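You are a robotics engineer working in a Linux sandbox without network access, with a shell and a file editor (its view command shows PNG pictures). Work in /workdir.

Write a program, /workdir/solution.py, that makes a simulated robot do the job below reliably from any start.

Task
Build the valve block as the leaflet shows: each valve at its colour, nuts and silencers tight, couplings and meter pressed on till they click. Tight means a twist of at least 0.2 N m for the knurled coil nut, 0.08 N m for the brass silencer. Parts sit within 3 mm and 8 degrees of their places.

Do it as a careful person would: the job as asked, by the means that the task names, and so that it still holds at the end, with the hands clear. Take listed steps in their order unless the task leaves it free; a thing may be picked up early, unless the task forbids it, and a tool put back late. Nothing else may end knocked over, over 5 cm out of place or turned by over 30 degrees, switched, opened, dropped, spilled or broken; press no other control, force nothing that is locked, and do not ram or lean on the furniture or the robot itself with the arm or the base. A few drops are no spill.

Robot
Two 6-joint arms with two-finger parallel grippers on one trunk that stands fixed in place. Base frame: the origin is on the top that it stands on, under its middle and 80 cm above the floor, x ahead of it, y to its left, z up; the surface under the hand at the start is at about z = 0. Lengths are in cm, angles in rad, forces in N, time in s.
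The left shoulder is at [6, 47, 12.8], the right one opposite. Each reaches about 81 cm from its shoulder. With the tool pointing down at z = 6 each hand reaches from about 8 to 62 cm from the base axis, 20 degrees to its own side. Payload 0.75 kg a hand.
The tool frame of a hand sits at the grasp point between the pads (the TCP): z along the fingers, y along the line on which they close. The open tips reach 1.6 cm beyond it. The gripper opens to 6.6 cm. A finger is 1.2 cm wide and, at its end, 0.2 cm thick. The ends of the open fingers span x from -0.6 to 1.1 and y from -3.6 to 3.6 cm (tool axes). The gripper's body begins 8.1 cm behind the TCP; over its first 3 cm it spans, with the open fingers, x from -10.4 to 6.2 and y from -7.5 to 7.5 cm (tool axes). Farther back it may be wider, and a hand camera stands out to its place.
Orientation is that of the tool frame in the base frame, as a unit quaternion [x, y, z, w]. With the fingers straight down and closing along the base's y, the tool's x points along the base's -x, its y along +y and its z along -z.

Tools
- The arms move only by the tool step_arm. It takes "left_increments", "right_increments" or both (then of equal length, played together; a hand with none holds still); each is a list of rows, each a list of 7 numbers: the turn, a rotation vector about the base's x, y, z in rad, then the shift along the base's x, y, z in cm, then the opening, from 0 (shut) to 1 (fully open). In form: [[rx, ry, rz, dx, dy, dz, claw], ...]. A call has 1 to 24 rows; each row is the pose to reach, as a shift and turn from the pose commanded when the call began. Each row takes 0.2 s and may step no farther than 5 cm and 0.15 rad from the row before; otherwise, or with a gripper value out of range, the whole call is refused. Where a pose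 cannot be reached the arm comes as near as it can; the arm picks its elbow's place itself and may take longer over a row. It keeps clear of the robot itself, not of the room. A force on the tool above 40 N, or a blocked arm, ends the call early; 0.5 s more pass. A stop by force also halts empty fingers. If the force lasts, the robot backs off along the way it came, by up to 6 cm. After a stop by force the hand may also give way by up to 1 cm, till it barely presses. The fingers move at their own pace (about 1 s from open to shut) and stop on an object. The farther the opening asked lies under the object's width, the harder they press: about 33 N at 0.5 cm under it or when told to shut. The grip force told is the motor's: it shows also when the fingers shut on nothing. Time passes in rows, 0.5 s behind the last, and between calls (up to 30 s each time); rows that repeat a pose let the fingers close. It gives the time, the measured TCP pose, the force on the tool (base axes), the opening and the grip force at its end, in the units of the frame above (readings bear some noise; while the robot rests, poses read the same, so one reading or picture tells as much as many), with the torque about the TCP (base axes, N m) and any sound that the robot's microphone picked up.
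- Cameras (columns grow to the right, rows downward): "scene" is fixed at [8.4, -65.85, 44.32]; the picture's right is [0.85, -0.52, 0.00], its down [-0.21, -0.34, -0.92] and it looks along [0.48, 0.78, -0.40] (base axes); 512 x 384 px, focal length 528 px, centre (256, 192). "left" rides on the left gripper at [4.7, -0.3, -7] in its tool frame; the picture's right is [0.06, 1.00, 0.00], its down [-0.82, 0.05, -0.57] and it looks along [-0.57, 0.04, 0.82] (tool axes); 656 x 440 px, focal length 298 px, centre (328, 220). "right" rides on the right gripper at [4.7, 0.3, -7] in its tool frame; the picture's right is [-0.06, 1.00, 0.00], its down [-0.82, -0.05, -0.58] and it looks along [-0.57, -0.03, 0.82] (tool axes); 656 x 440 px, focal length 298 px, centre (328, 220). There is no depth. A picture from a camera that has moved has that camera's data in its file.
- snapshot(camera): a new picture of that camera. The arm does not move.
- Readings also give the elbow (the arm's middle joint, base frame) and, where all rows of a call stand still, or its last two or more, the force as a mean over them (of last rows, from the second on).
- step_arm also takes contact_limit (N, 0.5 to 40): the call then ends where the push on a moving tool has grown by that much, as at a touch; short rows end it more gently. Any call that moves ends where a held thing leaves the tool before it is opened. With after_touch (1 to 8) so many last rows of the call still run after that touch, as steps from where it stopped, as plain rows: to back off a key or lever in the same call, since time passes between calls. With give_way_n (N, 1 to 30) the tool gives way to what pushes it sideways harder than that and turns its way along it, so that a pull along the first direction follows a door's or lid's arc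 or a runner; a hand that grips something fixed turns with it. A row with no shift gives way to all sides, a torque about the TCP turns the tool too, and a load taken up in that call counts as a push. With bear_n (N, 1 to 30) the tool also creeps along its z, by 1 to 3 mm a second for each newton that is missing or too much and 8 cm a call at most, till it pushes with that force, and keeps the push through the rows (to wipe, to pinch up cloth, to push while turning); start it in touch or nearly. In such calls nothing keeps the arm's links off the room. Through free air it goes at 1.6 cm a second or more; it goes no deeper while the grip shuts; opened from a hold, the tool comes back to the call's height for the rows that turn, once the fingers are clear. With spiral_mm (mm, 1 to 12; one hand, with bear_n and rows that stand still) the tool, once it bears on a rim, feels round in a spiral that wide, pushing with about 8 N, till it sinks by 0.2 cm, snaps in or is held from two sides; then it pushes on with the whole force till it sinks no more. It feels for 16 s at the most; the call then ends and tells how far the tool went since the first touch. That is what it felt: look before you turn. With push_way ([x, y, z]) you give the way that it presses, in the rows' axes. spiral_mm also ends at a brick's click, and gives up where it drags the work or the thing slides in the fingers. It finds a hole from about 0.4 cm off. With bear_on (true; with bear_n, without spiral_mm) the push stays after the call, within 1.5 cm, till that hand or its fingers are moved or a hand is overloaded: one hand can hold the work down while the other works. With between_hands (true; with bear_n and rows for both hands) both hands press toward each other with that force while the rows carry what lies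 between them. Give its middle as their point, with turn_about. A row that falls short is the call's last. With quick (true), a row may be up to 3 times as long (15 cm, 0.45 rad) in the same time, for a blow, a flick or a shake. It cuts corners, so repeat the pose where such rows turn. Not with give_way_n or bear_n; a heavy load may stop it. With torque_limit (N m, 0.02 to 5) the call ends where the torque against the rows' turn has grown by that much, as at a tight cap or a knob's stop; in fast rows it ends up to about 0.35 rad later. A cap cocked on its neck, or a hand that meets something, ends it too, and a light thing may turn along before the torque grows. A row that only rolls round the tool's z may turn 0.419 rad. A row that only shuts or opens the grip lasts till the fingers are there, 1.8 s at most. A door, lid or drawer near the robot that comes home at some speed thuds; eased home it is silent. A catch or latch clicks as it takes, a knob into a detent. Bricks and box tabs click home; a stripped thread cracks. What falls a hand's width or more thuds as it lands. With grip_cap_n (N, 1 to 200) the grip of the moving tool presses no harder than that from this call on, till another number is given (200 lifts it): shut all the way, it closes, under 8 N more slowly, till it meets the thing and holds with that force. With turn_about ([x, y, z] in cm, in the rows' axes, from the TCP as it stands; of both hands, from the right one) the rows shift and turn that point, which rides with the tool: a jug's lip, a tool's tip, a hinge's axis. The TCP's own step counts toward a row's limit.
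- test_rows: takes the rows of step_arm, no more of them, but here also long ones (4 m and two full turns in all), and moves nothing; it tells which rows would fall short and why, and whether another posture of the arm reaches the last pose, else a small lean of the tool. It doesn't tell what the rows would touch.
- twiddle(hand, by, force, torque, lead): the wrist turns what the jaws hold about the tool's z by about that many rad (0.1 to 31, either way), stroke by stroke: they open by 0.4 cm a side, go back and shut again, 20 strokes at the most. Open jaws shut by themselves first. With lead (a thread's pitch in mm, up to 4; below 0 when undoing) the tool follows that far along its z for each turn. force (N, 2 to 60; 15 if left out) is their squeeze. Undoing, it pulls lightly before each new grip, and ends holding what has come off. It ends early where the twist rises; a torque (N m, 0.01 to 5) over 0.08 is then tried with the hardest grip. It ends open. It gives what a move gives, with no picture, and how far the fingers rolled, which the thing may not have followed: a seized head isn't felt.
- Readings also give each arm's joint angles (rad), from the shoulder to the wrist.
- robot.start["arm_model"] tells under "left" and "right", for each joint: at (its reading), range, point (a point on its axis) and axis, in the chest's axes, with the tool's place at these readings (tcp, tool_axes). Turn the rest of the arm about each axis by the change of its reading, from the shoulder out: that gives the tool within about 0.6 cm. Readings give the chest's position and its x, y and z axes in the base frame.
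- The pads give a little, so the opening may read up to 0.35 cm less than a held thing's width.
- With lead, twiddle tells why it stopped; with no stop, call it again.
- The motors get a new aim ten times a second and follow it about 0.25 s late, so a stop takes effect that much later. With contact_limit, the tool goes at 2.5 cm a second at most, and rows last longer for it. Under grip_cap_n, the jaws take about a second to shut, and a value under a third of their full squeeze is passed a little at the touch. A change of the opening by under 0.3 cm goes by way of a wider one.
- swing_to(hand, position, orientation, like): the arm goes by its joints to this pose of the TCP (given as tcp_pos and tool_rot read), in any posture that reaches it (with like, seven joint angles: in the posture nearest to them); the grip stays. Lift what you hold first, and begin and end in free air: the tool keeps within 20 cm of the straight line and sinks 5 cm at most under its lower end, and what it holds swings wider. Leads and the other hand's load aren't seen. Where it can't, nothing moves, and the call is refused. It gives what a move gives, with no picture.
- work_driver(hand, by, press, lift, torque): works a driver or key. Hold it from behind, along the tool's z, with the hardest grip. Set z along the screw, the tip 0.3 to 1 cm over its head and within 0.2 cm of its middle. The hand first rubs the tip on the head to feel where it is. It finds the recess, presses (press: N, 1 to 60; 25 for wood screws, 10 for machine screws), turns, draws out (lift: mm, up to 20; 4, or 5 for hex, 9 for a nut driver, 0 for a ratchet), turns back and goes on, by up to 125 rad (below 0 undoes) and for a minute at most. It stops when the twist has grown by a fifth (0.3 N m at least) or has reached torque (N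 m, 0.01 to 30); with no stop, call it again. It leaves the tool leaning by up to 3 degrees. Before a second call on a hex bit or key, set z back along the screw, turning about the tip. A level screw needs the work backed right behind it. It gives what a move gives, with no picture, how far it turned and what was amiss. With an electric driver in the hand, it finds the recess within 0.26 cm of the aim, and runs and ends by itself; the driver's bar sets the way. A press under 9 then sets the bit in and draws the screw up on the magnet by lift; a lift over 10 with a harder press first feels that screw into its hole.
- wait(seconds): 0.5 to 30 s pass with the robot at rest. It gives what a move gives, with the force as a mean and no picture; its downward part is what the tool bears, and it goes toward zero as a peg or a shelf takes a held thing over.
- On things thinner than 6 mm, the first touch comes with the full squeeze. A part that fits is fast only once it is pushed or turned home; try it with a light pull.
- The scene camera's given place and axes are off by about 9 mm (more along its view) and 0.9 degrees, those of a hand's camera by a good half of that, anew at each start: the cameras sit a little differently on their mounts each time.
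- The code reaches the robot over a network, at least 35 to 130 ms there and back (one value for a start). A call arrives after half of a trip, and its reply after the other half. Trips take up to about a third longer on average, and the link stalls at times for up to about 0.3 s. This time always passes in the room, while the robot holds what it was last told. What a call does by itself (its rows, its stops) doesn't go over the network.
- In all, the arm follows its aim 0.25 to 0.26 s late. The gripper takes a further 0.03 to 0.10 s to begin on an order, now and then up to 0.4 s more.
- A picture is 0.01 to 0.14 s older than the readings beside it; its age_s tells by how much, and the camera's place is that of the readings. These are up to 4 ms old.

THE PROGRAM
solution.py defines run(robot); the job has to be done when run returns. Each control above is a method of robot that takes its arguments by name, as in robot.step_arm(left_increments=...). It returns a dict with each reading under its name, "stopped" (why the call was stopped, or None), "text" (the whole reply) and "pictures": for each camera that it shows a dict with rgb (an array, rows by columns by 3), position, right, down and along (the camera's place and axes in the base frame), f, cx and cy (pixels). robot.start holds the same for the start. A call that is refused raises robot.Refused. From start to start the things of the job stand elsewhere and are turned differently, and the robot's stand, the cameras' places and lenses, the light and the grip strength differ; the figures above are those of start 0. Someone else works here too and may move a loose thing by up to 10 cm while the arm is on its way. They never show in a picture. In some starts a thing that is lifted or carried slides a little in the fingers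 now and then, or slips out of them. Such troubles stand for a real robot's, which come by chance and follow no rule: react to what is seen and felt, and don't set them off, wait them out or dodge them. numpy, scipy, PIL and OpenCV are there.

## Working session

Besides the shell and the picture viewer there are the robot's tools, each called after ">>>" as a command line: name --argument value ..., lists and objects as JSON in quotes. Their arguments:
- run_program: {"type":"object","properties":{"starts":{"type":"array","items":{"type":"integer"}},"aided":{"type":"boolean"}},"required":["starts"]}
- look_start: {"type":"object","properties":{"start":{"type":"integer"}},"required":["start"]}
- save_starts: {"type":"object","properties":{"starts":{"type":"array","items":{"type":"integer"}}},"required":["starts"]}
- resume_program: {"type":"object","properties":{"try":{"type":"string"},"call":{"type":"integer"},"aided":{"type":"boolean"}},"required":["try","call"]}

Start 0 reads:
t: 0.0
left_tcp_pos: [30.2, 18.38, 24.08]
left_tool_rot: [0.003, 1.0, 0.005, -0.003]
left_ft_force: [0.3, -0.1, 0.4]
left_moment: [-0.02, 0.0, 0.0]
left_grip_width: 6.59
left_gripper_force: 0.1
left_joint angles: [0.869, 0.061, 0.0, 1.454, 0.0, 1.641, 0.864]
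left_elbow: [11.02, 41.01, 42.41]
right_tcp_pos: [33.61, -10.78, 23.92]
right_tool_rot: [-0.003, 1.0, -0.005, -0.005]
right_ft_force: [-0.5, -0.1, -0.7]
right_moment: [-0.03, 0.03, 0.01]
right_grip_width: 6.59
right_gripper_force: 0.1
right_joint angles: [0.918, 0.367, 0.0, 1.028, 0.002, 1.761, 0.913]
right_elbow: [15.92, -34.01, 38.72]
chest position: [0.0, 0.0, 12.82]
chest axes: [[1.0, -0.0002, 0.0], [0.0002, 1.0, 0.0], [0.0, 0.0, 1.0]]
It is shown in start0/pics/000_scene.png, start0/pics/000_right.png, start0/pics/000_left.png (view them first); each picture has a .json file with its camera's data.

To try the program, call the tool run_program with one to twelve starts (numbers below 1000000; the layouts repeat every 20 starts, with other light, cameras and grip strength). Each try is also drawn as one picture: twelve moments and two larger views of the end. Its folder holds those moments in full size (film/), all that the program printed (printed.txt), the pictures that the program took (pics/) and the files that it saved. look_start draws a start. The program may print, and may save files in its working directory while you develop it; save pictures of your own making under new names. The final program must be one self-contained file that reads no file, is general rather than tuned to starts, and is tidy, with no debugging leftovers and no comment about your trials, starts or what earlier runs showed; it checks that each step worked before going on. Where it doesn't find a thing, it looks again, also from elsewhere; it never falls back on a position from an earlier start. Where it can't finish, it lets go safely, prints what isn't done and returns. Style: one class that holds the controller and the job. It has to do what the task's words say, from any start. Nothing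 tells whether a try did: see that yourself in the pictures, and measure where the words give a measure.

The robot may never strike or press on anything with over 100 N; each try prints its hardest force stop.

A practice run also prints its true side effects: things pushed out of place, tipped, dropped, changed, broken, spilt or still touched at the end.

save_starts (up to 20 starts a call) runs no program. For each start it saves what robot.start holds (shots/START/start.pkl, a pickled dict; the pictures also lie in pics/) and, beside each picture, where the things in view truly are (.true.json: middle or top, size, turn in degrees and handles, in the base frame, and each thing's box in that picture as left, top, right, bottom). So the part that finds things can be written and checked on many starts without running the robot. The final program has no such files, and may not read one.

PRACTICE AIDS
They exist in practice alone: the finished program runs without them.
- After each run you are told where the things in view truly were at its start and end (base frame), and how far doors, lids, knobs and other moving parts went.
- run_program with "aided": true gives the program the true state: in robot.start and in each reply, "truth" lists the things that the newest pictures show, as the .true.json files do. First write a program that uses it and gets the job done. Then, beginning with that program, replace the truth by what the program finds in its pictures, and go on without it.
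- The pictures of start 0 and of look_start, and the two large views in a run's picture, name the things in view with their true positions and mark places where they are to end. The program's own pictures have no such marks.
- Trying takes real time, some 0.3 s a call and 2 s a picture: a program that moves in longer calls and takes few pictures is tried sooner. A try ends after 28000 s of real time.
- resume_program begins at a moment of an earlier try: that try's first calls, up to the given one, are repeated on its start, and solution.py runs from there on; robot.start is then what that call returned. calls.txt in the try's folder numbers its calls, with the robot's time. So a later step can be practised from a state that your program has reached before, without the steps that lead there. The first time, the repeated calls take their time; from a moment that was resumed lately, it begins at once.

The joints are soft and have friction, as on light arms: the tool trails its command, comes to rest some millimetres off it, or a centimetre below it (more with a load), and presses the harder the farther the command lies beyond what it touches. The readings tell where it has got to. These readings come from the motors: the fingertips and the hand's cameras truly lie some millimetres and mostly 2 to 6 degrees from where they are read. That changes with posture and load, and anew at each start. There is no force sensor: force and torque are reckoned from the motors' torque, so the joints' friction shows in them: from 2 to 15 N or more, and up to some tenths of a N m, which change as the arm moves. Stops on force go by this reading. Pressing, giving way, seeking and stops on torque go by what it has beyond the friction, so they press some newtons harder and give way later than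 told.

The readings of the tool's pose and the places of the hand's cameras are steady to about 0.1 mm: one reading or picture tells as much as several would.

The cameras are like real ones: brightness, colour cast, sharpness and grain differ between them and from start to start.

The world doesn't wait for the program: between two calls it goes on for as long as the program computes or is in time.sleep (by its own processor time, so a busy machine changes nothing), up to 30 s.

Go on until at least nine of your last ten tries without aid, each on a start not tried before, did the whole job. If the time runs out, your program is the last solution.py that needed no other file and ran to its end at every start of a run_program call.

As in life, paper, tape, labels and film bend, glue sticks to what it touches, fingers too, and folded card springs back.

```bash
cd /workdir; ls -laR . | head -50; cat start0/pics/*.json; nproc; free -g; python3 -V
```

```text
.:
total 16
drwxr-xr-x  4 agent agent 4096 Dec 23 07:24 .
drwxr-xr-x 22 root  root  4096 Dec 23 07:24 ..
drwxr-xr-x  2 agent agent 4096 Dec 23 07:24 pics
drwxr-xr-x  3 agent agent 4096 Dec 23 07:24 start0

./pics:
total 8
drwxr-xr-x 2 agent agent 4096 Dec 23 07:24 .
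drwxr-xr-x 4 agent agent 4096 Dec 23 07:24 ..

./start0:
total 12
drwxr-xr-x 3 agent agent 4096 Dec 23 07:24 .
drwxr-xr-x 4 agent agent 4096 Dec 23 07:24 ..
drwxr-xr-x 2 agent agent 4096 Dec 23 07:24 pics

./start0/pics:
total 1124
drwxr-xr-x 2 agent agent   4096 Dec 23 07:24 .
drwxr-xr-x 3 agent agent   4096 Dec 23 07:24 ..
-rw-r--r-- 1 agent agent    195 Jan  1  1970 000_left.json
-rw-r--r-- 1 agent agent 410643 Jan  1  1970 000_left.png
-rw-r--r-- 1 agent agent    196 Jan  1  1970 000_right.json
-rw-r--r-- 1 agent agent 437125 Jan  1  1970 000_right.png
-rw-r--r-- 1 agent agent    192 Jan  1  1970 000_scene.json
-rw-r--r-- 1 agent agent 275301 Jan  1  1970 000_scene.png
{"position": [25.48, 18.03, 31.11], "right": [-0.0553, 0.9984, 0.0115], "down": [0.8216, 0.0389, 0.5686], "along": [0.5673, 0.0409, -0.8225], "f": 297.8, "cx": 328.0, "cy": 220.0, "age_s": 0.052}{"position": [29.0, -10.37, 30.95], "right": [0.0537, 0.9985, -0.0118], "down": [0.8229, -0.0374, 0.567], "along": [0.5657, -0.0401, -0.8236], "f": 297.8, "cx": 328.0, "cy": 220.0, "age_s": 0.029}{"position": [8.4, -65.85, 44.32], "right": [0.8513, -0.5248, 0.0], "down": [-0.2102, -0.3409, -0.9163], "along": [0.4808, 0.78, -0.4005], "f": 527.5, "cx": 256.0, "cy": 192.0, "age_s": 0.095}2
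               total        used        free      shared  buff/cache   available
Mem:               3           0           3           0           0           3
Swap:              0           0           0
Python 3.13.15
```

View /workdir/start0/pics/000_scene.png

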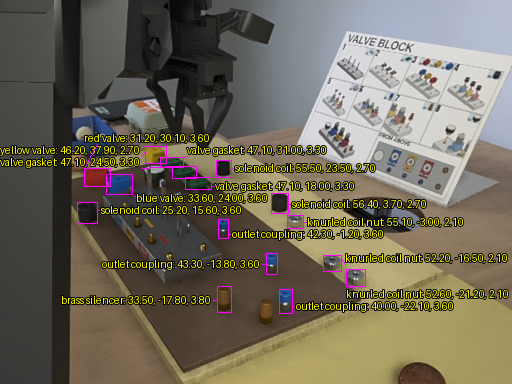

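View /workdir/start0/pics/000_right.png

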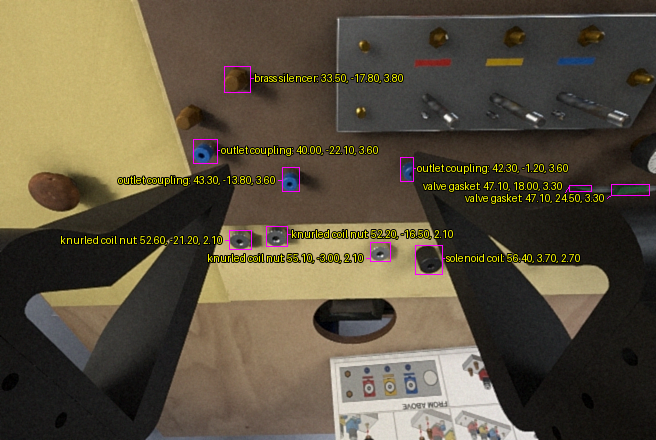

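View /workdir/start0/pics/000_left.png

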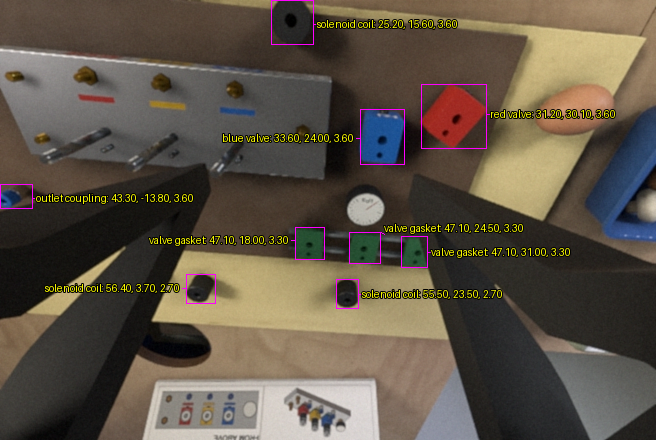

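>>> save_starts --starts '[0,1,2,3,4,5,6,7,8,9,10,11,12,13,14,15,16,17,18,19]'

```text
shots/0: start.pkl, pics/000_scene.true.json, pics/000_right.true.json, pics/000_left.true.json
shots/1: start.pkl, pics/000_scene.true.json, pics/000_right.true.json, pics/000_left.true.json
shots/2: start.pkl, pics/000_scene.true.json, pics/000_right.true.json, pics/000_left.true.json
shots/3: start.pkl, pics/000_scene.true.json, pics/000_right.true.json, pics/000_left.true.json
shots/4: start.pkl, pics/000_scene.true.json, pics/000_right.true.json, pics/000_left.true.json
shots/5: start.pkl, pics/000_scene.true.json, pics/000_right.true.json, pics/000_left.true.json
shots/6: start.pkl, pics/000_scene.true.json, pics/000_right.true.json, pics/000_left.true.json
shots/7: start.pkl, pics/000_scene.true.json, pics/000_right.true.json, pics/000_left.true.json
shots/8: start.pkl, pics/000_scene.true.json, pics/000_right.true.json, pics/000_left.true.json
shots/9: start.pkl, pics/000_scene.true.json, pics/000_right.true.json, pics/000_left.true.json
shots/10: start.pkl, pics/000_scene.true.json, pics/000_right.true.json, pics/000_left.true.json
shots/11: start.pkl, pics/000_scene.true.json, pics/000_right.true.json, pics/000_left.true.json
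shots/12: start.pkl, pics/000_scene.true.json, pics/000_right.true.json, pics/000_left.true.json
shots/13: start.pkl, pics/000_scene.true.json, pics/000_right.true.json, pics/000_left.true.json
shots/14: start.pkl, pics/000_scene.true.json, pics/000_right.true.json, pics/000_left.true.json
shots/15: start.pkl, pics/000_scene.true.json, pics/000_right.true.json, pics/000_left.true.json
shots/16: start.pkl, pics/000_scene.true.json, pics/000_right.true.json, pics/000_left.true.json
shots/17: start.pkl, pics/000_scene.true.json, pics/000_right.true.json, pics/000_left.true.json
shots/18: start.pkl, pics/000_scene.true.json, pics/000_right.true.json, pics/000_left.true.json
shots/19: start.pkl, pics/000_scene.true.json, pics/000_right.true.json, pics/000_left.true.json
```

```bash
cd /workdir; python3 -c "
from PIL import Image
im=Image.open('start0/pics/000_scene.png').crop((290,20,512,230)).resize((1110,1050),Image.LANCZOS); im.save('/tmp/leaf.png')"; pip list 2>/dev/null; which gcc g++ cc
```

```text
which: no gcc in (/usr/local/sbin:/usr/local/bin:/usr/sbin:/usr/bin:/sbin:/bin)
which: no g++ in (/usr/local/sbin:/usr/local/bin:/usr/sbin:/usr/bin:/sbin:/bin)
which: no cc in (/usr/local/sbin:/usr/local/bin:/usr/sbin:/usr/bin:/sbin:/bin)
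```

View /tmp/leaf.png

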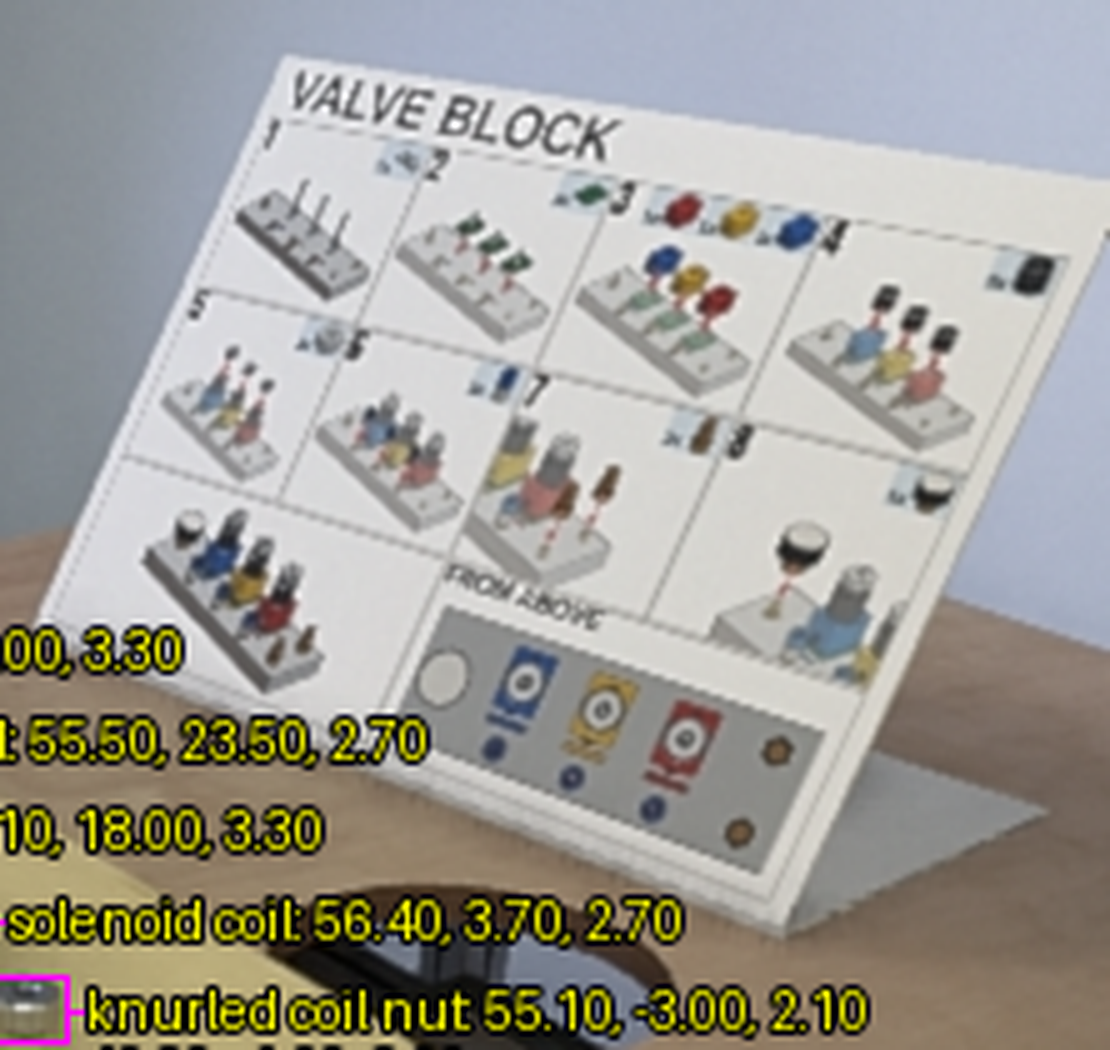

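```bash
cd /workdir; ls shots/0 shots/0/pics; python3 -c "
import json
for c in ['scene','left','right']:
    d=json.load(open(f'shots/0/pics/000_{c}.true.json'))
    print(c,type(d))
    for t in (d if isinstance(d,list) else d.items()): print('  ',t)
"; python3 -c "
import pickle,pprint
d=pickle.load(open('shots/0/start.pkl','rb'))
for k,v in d.items():
    if k=='pictures':
        for c,p in v.items(): print(c,{a:(b.shape if a=='rgb' else b) for a,b in p.items()})
    else: print(k, v)
"; python3 -c "import cv2,scipy,numpy;print(cv2.__version__,scipy.__version__,numpy.__version__)"; python3 -c "import matplotlib"; python3 -c "import torch"; python3 -c "import sklearn"; python3 -c "import numba"
```

```text
shots/0:
pics
start.pkl

shots/0/pics:
000_left.json
000_left.png
000_left.true.json
000_right.json
000_right.png
000_right.true.json
000_scene.json
000_scene.png
000_scene.true.json
scene <class 'dict'>
   ('time_s', 0.0)
   ('things', [{'name': 'valve gasket', 'centre': [47.1, 31.0, 3.3], 'size': [3.2, 4.1, 0.6], 'yaw': -90.0, 'tilt': 0, 'foot_top_z': [3.0, 3.6], 'box': [160, 157, 183, 167]}, {'name': 'blue valve', 'centre': [33.6, 24.0, 3.6], 'size': [3.2, 4.1, 2.6], 'yaw': -90.0, 'tilt': 0, 'foot_top_z': [2.3, 4.9], 'box': [106, 174, 132, 194]}, {'name': 'solenoid coil', 'centre': [25.2, 15.6, 3.6], 'size': [3.0, 3.0, 2.6], 'yaw': -3.0, 'tilt': 0, 'foot_top_z': [2.3, 4.9], 'box': [77, 202, 97, 223]}, {'name': 'valve gasket', 'centre': [47.1, 24.5, 3.3], 'size': [3.2, 4.1, 0.6], 'yaw': -90.0, 'tilt': 0, 'foot_top_z': [3.0, 3.6], 'box': [172, 166, 196, 178]}, {'name': 'yellow valve', 'centre': [46.2, 37.9, 2.7], 'size': [3.2, 4.1, 2.6], 'yaw': 2.0, 'tilt': 0, 'foot_top_z': [1.4, 4.0], 'box': [145, 146, 166, 163]}, {'name': 'solenoid coil', 'centre': [55.5, 23.5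, 2.7], 'size': [3.0, 3.0, 2.6], 'yaw': 85.0, 'tilt': 0, 'foot_top_z': [1.4, 4.0], 'box': [216, 160, 231, 177]}, {'name': 'valve gasket', 'centre': [47.1, 18.0, 3.3], 'size': [3.2, 4.1, 0.6], 'yaw': -90.0, 'tilt': 0, 'foot_top_z': [3.0, 3.6], 'box': [185, 177, 211, 189]}, {'name': 'red valve', 'centre': [31.2, 30.1, 3.6], 'size': [3.2, 4.1, 2.6], 'yaw': -118.0, 'tilt': 0, 'foot_top_z': [2.3, 4.9], 'box': [84, 168, 110, 186]}, {'name': 'solenoid coil', 'centre': [56.4, 3.7, 2.7], 'size': [3.0, 3.0, 2.6], 'yaw': 174.0, 'tilt': 0, 'foot_top_z': [1.4, 4.0], 'box': [271, 193, 288, 213]}, {'name': 'knurled coil nut', 'centre': [55.1, -3.0, 2.1], 'size': [2.6, 2.6, 1.5], 'yaw': 32.0, 'tilt': 0, 'foot_top_z': [1.4, 2.9], 'box': [287, 215, 303, 228]}, {'name': 'outlet coupling', 'centre': [42.3, -1.2, 3.6], 'size': [1.6, 1.6, 2.6], 'yaw': 26.0, 'tilt': 0, 'foot_top_z': [2.3, 4.9], 'box': [218, 219, 228, 238]}, {'name': 'knurled coil nut', 'centre': [52.2, -16.5, 2.1], 'size': [2.6, 2.6, 1.5], 'yaw': -11.0, 'tilt': 0, 'foot_top_z': [1.4, 2.9], 'box': [323, 255, 341, 271]}, {'name': 'outlet coupling', 'centre': [43.3, -13.8, 3.6], 'size': [1.6, 1.6, 2.6], 'yaw': -4.0, 'tilt': 0, 'foot_top_z': [2.3, 4.9], 'box': [266, 253, 277, 274]}, {'name': 'knurled coil nut', 'centre': [52.6, -21.2, 2.1], 'size': [2.6, 2.6, 1.5], 'yaw': -89.0, 'tilt': 0, 'foot_top_z': [1.4, 2.9], 'box': [346, 269, 365, 286]}, {'name': 'outlet coupling', 'centre': [40.0, -22.1, 3.6], 'size': [1.6, 1.6, 2.6], 'yaw': -90.0, 'tilt': 0, 'foot_top_z': [2.3, 4.9], 'box': [279, 289, 292, 313]}, {'name': 'brass silencer', 'centre': [33.5, -17.8, 3.8], 'size': [1.9, 1.6, 3.0], 'yaw': 98.0, 'tilt': 0, 'foot_top_z': [2.3, 5.3], 'box': [217, 286, 231, 312]}])
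left <class 'dict'>
   ('time_s', 0.0)
   ('things', [{'name': 'valve gasket', 'centre': [47.1, 31.0, 3.3], 'size': [3.2, 4.1, 0.6], 'yaw': -90.0, 'tilt': 0, 'foot_top_z': [3.0, 3.6], 'box': [401, 236, 427, 267]}, {'name': 'blue valve', 'centre': [33.6, 24.0, 3.6], 'size': [3.2, 4.1, 2.6], 'yaw': -90.0, 'tilt': 0, 'foot_top_z': [2.3, 4.9], 'box': [360, 109, 404, 164]}, {'name': 'solenoid coil', 'centre': [25.2, 15.6, 3.6], 'size': [3.0, 3.0, 2.6], 'yaw': -3.0, 'tilt': 0, 'foot_top_z': [2.3, 4.9], 'box': [271, 0, 313, 44]}, {'name': 'valve gasket', 'centre': [47.1, 24.5, 3.3], 'size': [3.2, 4.1, 0.6], 'yaw': -90.0, 'tilt': 0, 'foot_top_z': [3.0, 3.6], 'box': [349, 232, 380, 263]}, {'name': 'yellow valve', 'centre': [46.2, 37.9, 2.7], 'size': [3.2, 4.1, 2.6], 'yaw': 2.0, 'tilt': 0, 'foot_top_z': [1.4, 4.0]}, {'name': 'solenoid coil', 'centre': [55.5, 23.5, 2.7], 'size': [3.0, 3.0, 2.6], 'yaw': 85.0, 'tilt': 0, 'foot_top_z': [1.4, 4.0], 'box': [336, 279, 358, 308]}, {'name': 'valve gasket', 'centre': [47.1, 18.0, 3.3], 'size': [3.2, 4.1, 0.6], 'yaw': -90.0, 'tilt': 0, 'foot_top_z': [3.0, 3.6], 'box': [295, 227, 324, 259]}, {'name': 'red valve', 'centre': [31.2, 30.1, 3.6], 'size': [3.2, 4.1, 2.6], 'yaw': -118.0, 'tilt': 0, 'foot_top_z': [2.3, 4.9], 'box': [421, 84, 486, 148]}, {'name': 'solenoid coil', 'centre': [56.4, 3.7, 2.7], 'size': [3.0, 3.0, 2.6], 'yaw': 174.0, 'tilt': 0, 'foot_top_z': [1.4, 4.0], 'box': [186, 274, 215, 303]}, {'name': 'knurled coil nut', 'centre': [55.1, -3.0, 2.1], 'size': [2.6, 2.6, 1.5], 'yaw': 32.0, 'tilt': 0, 'foot_top_z': [1.4, 2.9]}, {'name': 'outlet coupling', 'centre': [42.3, -1.2, 3.6], 'size': [1.6, 1.6, 2.6], 'yaw': 26.0, 'tilt': 0, 'foot_top_z': [2.3, 4.9]}, {'name': 'knurled coil nut', 'centre': [52.2, -16.5, 2.1], 'size': [2.6, 2.6, 1.5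], 'yaw': -11.0, 'tilt': 0, 'foot_top_z': [1.4, 2.9]}, {'name': 'outlet coupling', 'centre': [43.3, -13.8, 3.6], 'size': [1.6, 1.6, 2.6], 'yaw': -4.0, 'tilt': 0, 'foot_top_z': [2.3, 4.9], 'box': [0, 184, 32, 208]}, {'name': 'knurled coil nut', 'centre': [52.6, -21.2, 2.1], 'size': [2.6, 2.6, 1.5], 'yaw': -89.0, 'tilt': 0, 'foot_top_z': [1.4, 2.9]}, {'name': 'outlet coupling', 'centre': [40.0, -22.1, 3.6], 'size': [1.6, 1.6, 2.6], 'yaw': -90.0, 'tilt': 0, 'foot_top_z': [2.3, 4.9]}, {'name': 'brass silencer', 'centre': [33.5, -17.8, 3.8], 'size': [1.9, 1.6, 3.0], 'yaw': 98.0, 'tilt': 0, 'foot_top_z': [2.3, 5.3]}])
right <class 'dict'>
   ('time_s', 0.0)
   ('things', [{'name': 'valve gasket', 'centre': [47.1, 31.0, 3.3], 'size': [3.2, 4.1, 0.6], 'yaw': -90.0, 'tilt': 0, 'foot_top_z': [3.0, 3.6]}, {'name': 'blue valve', 'centre': [33.6, 24.0, 3.6], 'size': [3.2, 4.1, 2.6], 'yaw': -90.0, 'tilt': 0, 'foot_top_z': [2.3, 4.9]}, {'name': 'solenoid coil', 'centre': [25.2, 15.6, 3.6], 'size': [3.0, 3.0, 2.6], 'yaw': -3.0, 'tilt': 0, 'foot_top_z': [2.3, 4.9]}, {'name': 'valve gasket', 'centre': [47.1, 24.5, 3.3], 'size': [3.2, 4.1, 0.6], 'yaw': -90.0, 'tilt': 0, 'foot_top_z': [3.0, 3.6], 'box': [611, 184, 649, 195]}, {'name': 'yellow valve', 'centre': [46.2, 37.9, 2.7], 'size': [3.2, 4.1, 2.6], 'yaw': 2.0, 'tilt': 0, 'foot_top_z': [1.4, 4.0]}, {'name': 'solenoid coil', 'centre': [55.5, 23.5, 2.7], 'size': [3.0, 3.0, 2.6], 'yaw': 85.0, 'tilt': 0, 'foot_top_z': [1.4, 4.0]}, {'name': 'valve gasket', 'centre': [47.1, 18.0, 3.3], 'size': [3.2, 4.1, 0.6], 'yaw': -90.0, 'tilt': 0, 'foot_top_z': [3.0, 3.6], 'box': [569, 185, 591, 191]}, {'name': 'red valve', 'centre': [31.2, 30.1, 3.6], 'size': [3.2, 4.1, 2.6], 'yaw': -118.0, 'tilt': 0, 'foot_top_z': [2.3, 4.9]}, {'name': 'solenoid coil',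 'centre': [56.4, 3.7, 2.7], 'size': [3.0, 3.0, 2.6], 'yaw': 174.0, 'tilt': 0, 'foot_top_z': [1.4, 4.0], 'box': [415, 245, 442, 274]}, {'name': 'knurled coil nut', 'centre': [55.1, -3.0, 2.1], 'size': [2.6, 2.6, 1.5], 'yaw': 32.0, 'tilt': 0, 'foot_top_z': [1.4, 2.9], 'box': [370, 242, 390, 261]}, {'name': 'outlet coupling', 'centre': [42.3, -1.2, 3.6], 'size': [1.6, 1.6, 2.6], 'yaw': 26.0, 'tilt': 0, 'foot_top_z': [2.3, 4.9], 'box': [400, 157, 413, 181]}, {'name': 'knurled coil nut', 'centre': [52.2, -16.5, 2.1], 'size': [2.6, 2.6, 1.5], 'yaw': -11.0, 'tilt': 0, 'foot_top_z': [1.4, 2.9], 'box': [266, 226, 287, 246]}, {'name': 'outlet coupling', 'centre': [43.3, -13.8, 3.6], 'size': [1.6, 1.6, 2.6], 'yaw': -4.0, 'tilt': 0, 'foot_top_z': [2.3, 4.9], 'box': [282, 167, 299, 191]}, {'name': 'knurled coil nut', 'centre': [52.6, -21.2, 2.1], 'size': [2.6, 2.6, 1.5], 'yaw': -89.0, 'tilt': 0, 'foot_top_z': [1.4, 2.9], 'box': [229, 230, 251, 249]}, {'name': 'outlet coupling', 'centre': [40.0, -22.1, 3.6], 'size': [1.6, 1.6, 2.6], 'yaw': -90.0, 'tilt': 0, 'foot_top_z': [2.3, 4.9], 'box': [193, 139, 217, 163]}, {'name': 'brass silencer', 'centre': [33.5, -17.8, 3.8], 'size': [1.9, 1.6, 3.0], 'yaw': 98.0, 'tilt': 0, 'foot_top_z': [2.3, 5.3], 'box': [224, 66, 250, 92]}])
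stopped None
text t: 0.0
left_tcp_pos: [30.2, 18.38, 24.08]
left_tool_rot: [0.003, 1.0, 0.005, -0.003]
left_ft_force: [0.3, -0.1, 0.4]
left_moment: [-0.02, 0.0, 0.0]
left_grip_width: 6.59
left_gripper_force: 0.1
left_joint angles: [0.869, 0.061, 0.0, 1.454, 0.0, 1.641, 0.864]
left_elbow: [11.02, 41.01, 42.41]
right_tcp_pos: [33.61, -10.78, 23.92]
right_tool_rot: [-0.003, 1.0, -0.005, -0.005]
right_ft_force: [-0.5, -0.1, -0.7]
right_moment: [-0.03, 0.03, 0.01]
right_grip_width: 6.59
right_gripper_force: 0.1
right_joint angles: [0.918, 0.367, 0.0, 1.028, 0.002, 1.761, 0.913]
right_elbow: [15.92, -34.01, 38.72]
chest position: [0.0, 0.0, 12.82]
chest axes: [[1.0, -0.0002, 0.0], [0.0002, 1.0, 0.0], [0.0, 0.0, 1.0]]
t 0.0
left_tcp_pos [30.2, 18.38, 24.08]
left_tool_rot [0.003, 1.0, 0.005, -0.003]
left_ft_force [0.3, -0.1, 0.4]
left_moment [-0.02, 0.0, 0.0]
left_grip_width 6.59
left_gripper_force 0.1
left_joint angles [0.869, 0.061, 0.0, 1.454, 0.0, 1.641, 0.864]
left_elbow [11.02, 41.01, 42.41]
right_tcp_pos [33.61, -10.78, 23.92]
right_tool_rot [-0.003, 1.0, -0.005, -0.005]
right_ft_force [-0.5, -0.1, -0.7]
right_moment [-0.03, 0.03, 0.01]
right_grip_width 6.59
right_gripper_force 0.1
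right_joint angles [0.918, 0.367, 0.0, 1.028, 0.002, 1.761, 0.913]
right_elbow [15.92, -34.01, 38.72]
chest position [0.0, 0.0, 12.82]
chest axes [[1.0, -0.0002, 0.0], [0.0002, 1.0, 0.0], [0.0, 0.0, 1.0]]
scene {'position': array([  8.4 , -65.85,  44.32]), 'right': array([ 0.8513, -0.5248,  0.    ]), 'down': array([-0.2102, -0.3409, -0.9163]), 'along': array([ 0.4808,  0.78  , -0.4005]), 'f': 527.5, 'cx': 256.0, 'cy': 192.0, 'age_s': 0.095, 'rgb': (384, 512, 3)}
right {'position': array([ 29.  , -10.37,  30.95]), 'right': array([ 0.0537,  0.9985, -0.0118]), 'down': array([ 0.8229, -0.0374,  0.567 ]), 'along': array([ 0.5657, -0.0401, -0.8236]), 'f': 297.8, 'cx': 328.0, 'cy': 220.0, 'age_s': 0.029, 'rgb': (440, 656, 3)}
left {'position': array([25.48, 18.03, 31.11]), 'right': array([-0.0553,  0.9984,  0.0115]), 'down': array([0.8216, 0.0389, 0.5686]), 'along': array([ 0.5673,  0.0409, -0.8225]), 'f': 297.8, 'cx': 328.0, 'cy': 220.0, 'age_s': 0.052, 'rgb': (440, 656, 3)}
arm_model {'left': {'at': [0.87005, 0.06161, 0.0, 1.45351, -0.0007, 1.64043, 0.86464], 'range': [[-3.05433, 3.05433], [-1.81514, 1.22173], [0.0, 0.0], [0.03491, 3.10669], [-3.05433, 3.05433], [-1.8326, 2.19911], [-3.05433, 3.05433]], 'point': [[6.0, 47.0, -4.8], [6.0, 47.0, 0.0], [6.0, 47.0, 0.0], [11.02, 41.04, 29.58], [23.9, 25.78, 30.69], [30.34, 18.15, 31.25], [30.25, 18.26, 20.77]], 'axis': [[0.0, 0.0, -1.0], [0.7643, 0.6448, 0.0], [0.0, 0.0, 0.0], [0.7643, 0.6448, 0.0], [-0.6438, 0.7632, -0.0556], [0.7643, 0.6448, 0.0006], [0.0085, -0.0111, 0.9999]], 'slides': [False, False, False, False, False, False, False], 'tcp': [30.18, 18.37, 11.28], 'tool_axes': [[-1.0, 0.0045, 0.0078], [0.0045, 0.9999, 0.0111], [-0.0077, 0.0111, -0.9999]]}, 'right': {'at': [0.91892, 0.36722, 0.0, 1.02817, 0.00157, 1.76139, 0.91228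], 'range': [[-3.05433, 3.05433], [-1.81514, 1.22173], [0.0, 0.0], [0.03491, 3.10669], [-3.05433, 3.05433], [-1.8326, 2.19911], [-3.05433, 3.05433]], 'point': [[6.0, -47.0, -4.8], [6.0, -47.0, 0.0], [6.0, -47.0, 0.0], [15.91, -34.02, 25.86], [27.86, -18.36, 29.35], [33.83, -10.54, 31.1], [33.72, -10.65, 20.62]], 'axis': [[0.0, 0.0, 1.0], [-0.7949, 0.6067, 0.0], [0.0, 0.0, 0.0], [-0.7949, 0.6067, 0.0], [0.5974, 0.7828, 0.1744], [-0.7951, 0.6065, 0.0015], [-0.0105, -0.0113, -0.9999]], 'slides': [False, False, False, False, False, False, False], 'tcp': [33.63, -10.76, 11.12], 'tool_axes': [[-0.9999, -0.006, 0.0098], [-0.0062, 0.9999, -0.0113], [-0.0097, -0.0113, -0.9999]]}}
4.12.0 1.16.1 2.3.5Traceback (most recent call last):
  File "<string>", line 1, in <module>
    import matplotlib
ModuleNotFoundError: No module named 'matplotlib'
Traceback (most recent call last):
  File "<string>", line 1, in <module>
    import torch
ModuleNotFoundError: No module named 'torch'
Traceback (most recent call last):
  File "<string>", line 1, in <module>
    import sklearn
ModuleNotFoundError: No module named 'sklearn'
Traceback (most recent call last):
  File "<string>", line 1, in <module>
    import numba
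ModuleNotFoundError: No module named 'numba'
```

```bash
cd /workdir; python3 -c "
import json
for s in range(20):
    T={}
    for c in ['scene','left','right']:
        d=json.load(open(f'shots/{s}/pics/000_{c}.true.json'))
        for t in d['things']: T[(t['name'],tuple(t['centre']))]=t
    print(s,len(T))
    for k in sorted(T): t=T[k]; print('   ',t['name'],t['centre'],t['size'],t['yaw'],t['foot_top_z'], {a:b for a,b in t.items() if a not in ('name','centre','size','yaw','foot_top_z','box','tilt')} or '', t['tilt'] or '')
" > /tmp/all.txt; head -80 /tmp/all.txt; grep -v '^   ' /tmp/all.txt | tr '\n' ';'; cut -d'[' -f1 /tmp/all.txt | sort | uniq -c | sort -rn | head -20
python3 -c "
from PIL import Image
for k in range(2):
  im=Image.new('RGB',(512*4,384*3))
  for i in range(10):
    im.paste(Image.open(f'shots/{k*10+i}/pics/000_scene.png'),((i%4)*512,(i//4)*384))
  im.save(f'/tmp/scenes{k}.png')
"
```

```text
0 16
    blue valve [33.6, 24.0, 3.6] [3.2, 4.1, 2.6] -90.0 [2.3, 4.9]  
    brass silencer [33.5, -17.8, 3.8] [1.9, 1.6, 3.0] 98.0 [2.3, 5.3]  
    knurled coil nut [52.2, -16.5, 2.1] [2.6, 2.6, 1.5] -11.0 [1.4, 2.9]  
    knurled coil nut [52.6, -21.2, 2.1] [2.6, 2.6, 1.5] -89.0 [1.4, 2.9]  
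    knurled coil nut [55.1, -3.0, 2.1] [2.6, 2.6, 1.5] 32.0 [1.4, 2.9]  
    outlet coupling [40.0, -22.1, 3.6] [1.6, 1.6, 2.6] -90.0 [2.3, 4.9]  
    outlet coupling [42.3, -1.2, 3.6] [1.6, 1.6, 2.6] 26.0 [2.3, 4.9]  
    outlet coupling [43.3, -13.8, 3.6] [1.6, 1.6, 2.6] -4.0 [2.3, 4.9]  
    red valve [31.2, 30.1, 3.6] [3.2, 4.1, 2.6] -118.0 [2.3, 4.9]  
    solenoid coil [25.2, 15.6, 3.6] [3.0, 3.0, 2.6] -3.0 [2.3, 4.9]  
    solenoid coil [55.5, 23.5, 2.7] [3.0, 3.0, 2.6] 85.0 [1.4, 4.0]  
    solenoid coil [56.4, 3.7, 2.7] [3.0, 3.0, 2.6] 174.0 [1.4, 4.0]  
    valve gasket [47.1, 18.0, 3.3] [3.2, 4.1, 0.6] -90.0 [3.0, 3.6]  
    valve gasket [47.1, 24.5, 3.3] [3.2, 4.1, 0.6] -90.0 [3.0, 3.6]  
    valve gasket [47.1, 31.0, 3.3] [3.2, 4.1, 0.6] -90.0 [3.0, 3.6]  
    yellow valve [46.2, 37.9, 2.7] [3.2, 4.1, 2.6] 2.0 [1.4, 4.0]  
1 16
    blue valve [30.2, 20.0, 3.6] [3.2, 4.1, 2.6] -13.0 [2.3, 4.9]  
    brass silencer [34.7, -20.7, 3.8] [1.9, 1.6, 3.0] -59.0 [2.3, 5.3]  
    knurled coil nut [46.5, -20.5, 3.0] [2.6, 2.6, 1.5] -90.0 [2.3, 3.8]  
    knurled coil nut [52.4, -14.4, 2.1] [2.6, 2.6, 1.5] 1.0 [1.4, 2.9]  
    knurled coil nut [53.1, -25.9, 2.1] [2.6, 2.6, 1.5] 65.0 [1.4, 2.9]  
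    outlet coupling [37.0, -16.4, 3.6] [1.6, 1.6, 2.6] 144.0 [2.3, 4.9]  
    outlet coupling [40.0, -22.3, 3.6] [1.6, 1.6, 2.6] -90.0 [2.3, 4.9]  
    outlet coupling [42.7, -26.8, 3.6] [1.6, 1.6, 2.6] -113.0 [2.3, 4.9]  
    red valve [30.8, 26.8, 3.6] [3.2, 4.1, 2.6] -73.0 [2.3, 4.9]  
    solenoid coil [44.8, -12.6, 3.6] [3.0, 3.0, 2.6] -20.0 [2.3, 4.9]  
    solenoid coil [46.3, 31.9, 2.7] [3.0, 3.0, 2.6] 71.0 [1.4, 4.0]  
    solenoid coil [55.5, -2.3, 2.7] [3.0, 3.0, 2.6] -121.0 [1.4, 4.0]  
    valve gasket [47.1, 13.0, 3.3] [3.2, 4.1, 0.6] -90.0 [3.0, 3.6]  
    valve gasket [47.1, 19.5, 3.3] [3.2, 4.1, 0.6] -90.0 [3.0, 3.6]  
    valve gasket [47.1, 26.0, 3.3] [3.2, 4.1, 0.6] -90.0 [3.0, 3.6]  
    yellow valve [39.2, 29.0, 3.6] [3.2, 4.1, 2.6] 69.0 [2.3, 4.9]  
2 16
    blue valve [30.8, 15.3, 3.6] [3.2, 4.1, 2.6] 176.0 [2.3, 4.9]  
    brass silencer [26.8, -24.0, 3.8] [1.9, 1.6, 3.0] 127.0 [2.3, 5.3]  
    knurled coil nut [42.7, -26.4, 3.0] [2.6, 2.6, 1.5] -35.0 [2.3, 3.8]  
    knurled coil nut [44.3, -14.7, 3.0] [2.6, 2.6, 1.5] -115.0 [2.3, 3.8]  
    knurled coil nut [44.5, -31.7, 3.0] [2.6, 2.6, 1.5] -176.0 [2.3, 3.8]  
    outlet coupling [35.7, -33.2, 3.6] [1.6, 1.6, 2.6] -59.0 [2.3, 4.9]  
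    outlet coupling [36.4, -24.4, 3.6] [1.6, 1.6, 2.6] -160.0 [2.3, 4.9]  
    outlet coupling [40.0, -22.5, 3.6] [1.6, 1.6, 2.6] -90.0 [2.3, 4.9]  
    red valve [25.9, 17.2, 3.6] [3.2, 4.1, 2.6] 178.0 [2.3, 4.9]  
    solenoid coil [25.4, 4.8, 3.6] [3.0, 3.0, 2.6] 180.0 [2.3, 4.9]  
    solenoid coil [28.2, -29.2, 3.6] [3.0, 3.0, 2.6] 53.0 [2.3, 4.9]  
    solenoid coil [53.1, -14.7, 2.8] [3.0, 3.0, 2.6] 92.0 [0.7, 5.0]  90
    valve gasket [47.1, 8.0, 3.3] [3.2, 4.1, 0.6] -90.0 [3.0, 3.6]  
    valve gasket [47.1, 14.5, 3.3] [3.2, 4.1, 0.6] -90.0 [3.0, 3.6]  
    valve gasket [47.1, 21.0, 3.3] [3.2, 4.1, 0.6] -90.0 [3.0, 3.6]  
    yellow valve [37.0, 25.9, 3.4] [3.2, 4.1, 2.6] -161.0 [1.4, 5.4]  18
3 16
    blue valve [33.5, 29.0, 3.6] [3.2, 4.1, 2.6] -90.0 [2.3, 4.9]  
    brass silencer [29.2, -10.6, 3.8] [1.9, 1.6, 3.0] 9.0 [2.3, 5.3]  
    knurled coil nut [43.8, -8.1, 3.0] [2.6, 2.6, 1.5] -119.0 [2.3, 3.8]  
    knurled coil nut [44.3, -2.8, 3.0] [2.6, 2.6, 1.5] 16.0 [2.3, 3.8]  
    knurled coil nut [51.2, -15.3, 2.6] [2.6, 2.6, 1.5] 117.0 [0.7, 4.5]  53
    outlet coupling [36.0, -16.6, 3.6] [1.6, 1.6, 2.6] 44.0 [2.3, 4.9]  
    outlet coupling [38.4, -7.2, 3.6] [1.6, 1.6, 2.6] -63.0 [2.3, 4.9]  
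    outlet coupling [39.1, -12.9, 3.6] [1.6, 1.6, 2.6] -5.0 [2.3, 4.9]  
    red valve [34.0, 37.2, 3.6] [3.2, 4.1, 2.6] -44.0 [2.3, 4.9]  
    solenoid coil [53.2, 22.1, 2.7] [3.0, 3.0, 2.6] -99.0 [1.4, 4.0]  
    solenoid coil [53.3, 7.0, 2.7] [3.0, 3.0, 2.6] -33.0 [1.4, 4.0]  
    solenoid coil [53.5, -3.8, 2.7] [3.0, 3.0, 2.6] 1.0 [1.4, 4.0]  
    valve gasket [47.0, 23.0, 3.3] [3.2, 4.1, 0.6] -90.0 [3.0, 3.6]  
    valve gasket [47.0, 29.5, 3.3] [3.2, 4.1, 0.6] -90.0 [3.0, 3.6]  
    valve gasket [47.0, 36.0, 3.3] [3.2, 4.1, 0.6] -90.0 [3.0, 3.6]  
    yellow valve [41.5, 44.6, 2.7] [3.2, 4.1, 2.6] -162.0 [1.4, 4.0]  
4 16
    blue valve [31.7, 9.5, 3.6] [3.2, 4.1, 2.6] -123.0 [2.3, 4.9]  
    brass silencer [26.8, -33.6, 3.8] [1.9, 1.6, 3.0] 126.0 [2.3, 5.3]  
    knurled coil nut [46.5, -30.5, 3.0] [2.6, 2.6, 1.5] -90.0 [2.3, 3.8]  
    knurled coil nut [48.1, -38.0, 3.0] [2.6, 2.6, 1.5] -172.0 [2.3, 3.8]  
    knurled coil nut [48.3, -24.8, 3.0] [2.6, 2.6, 1.5] -177.0 [2.3, 3.8]  
    outlet coupling [38.1, -30.8, 3.6] [1.6, 1.6, 2.6] -148.0 [2.3, 4.9]  
    outlet coupling [40.0, -37.1, 3.6] [1.6, 1.6, 2.6] -90.0 [2.3, 4.9]  
    outlet coupling [41.1, -25.9, 3.6] [1.6, 1.6, 2.6] 87.0 [2.3, 4.9]  
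    red valve [25.1, 14.8, 3.6] [3.2, 4.1, 2.6] 117.0 [2.3, 4.9]  
    solenoid coil [52.7, -31.0, 2.7] [3.0, 3.0, 2.6] -177.0 [1.4, 4.0]  
    solenoid coil [54.2, 11.9, 2.7] [3.0, 3.0, 2.6] -140.0 [1.4, 4.0]  
0 16;1 16;2 16;3 16;4 16;5 16;6 16;7 16;8 16;9 16;10 16;11 16;12 16;13 16;14 16;15 16;16 16;17 16;18 16;19 16;     60     valve gasket 
     60     solenoid coil 
     60     outlet coupling 
     60     knurled coil nut 
     20     yellow valve 
     20     red valve 
     20     brass silencer 
     20     blue valve 
      1 9 16
      1 8 16
      1 7 16
      1 6 16
      1 5 16
      1 4 16
      1 3 16
      1 2 16
      1 19 16
      1 18 16
      1 17 16
      1 16 16
```

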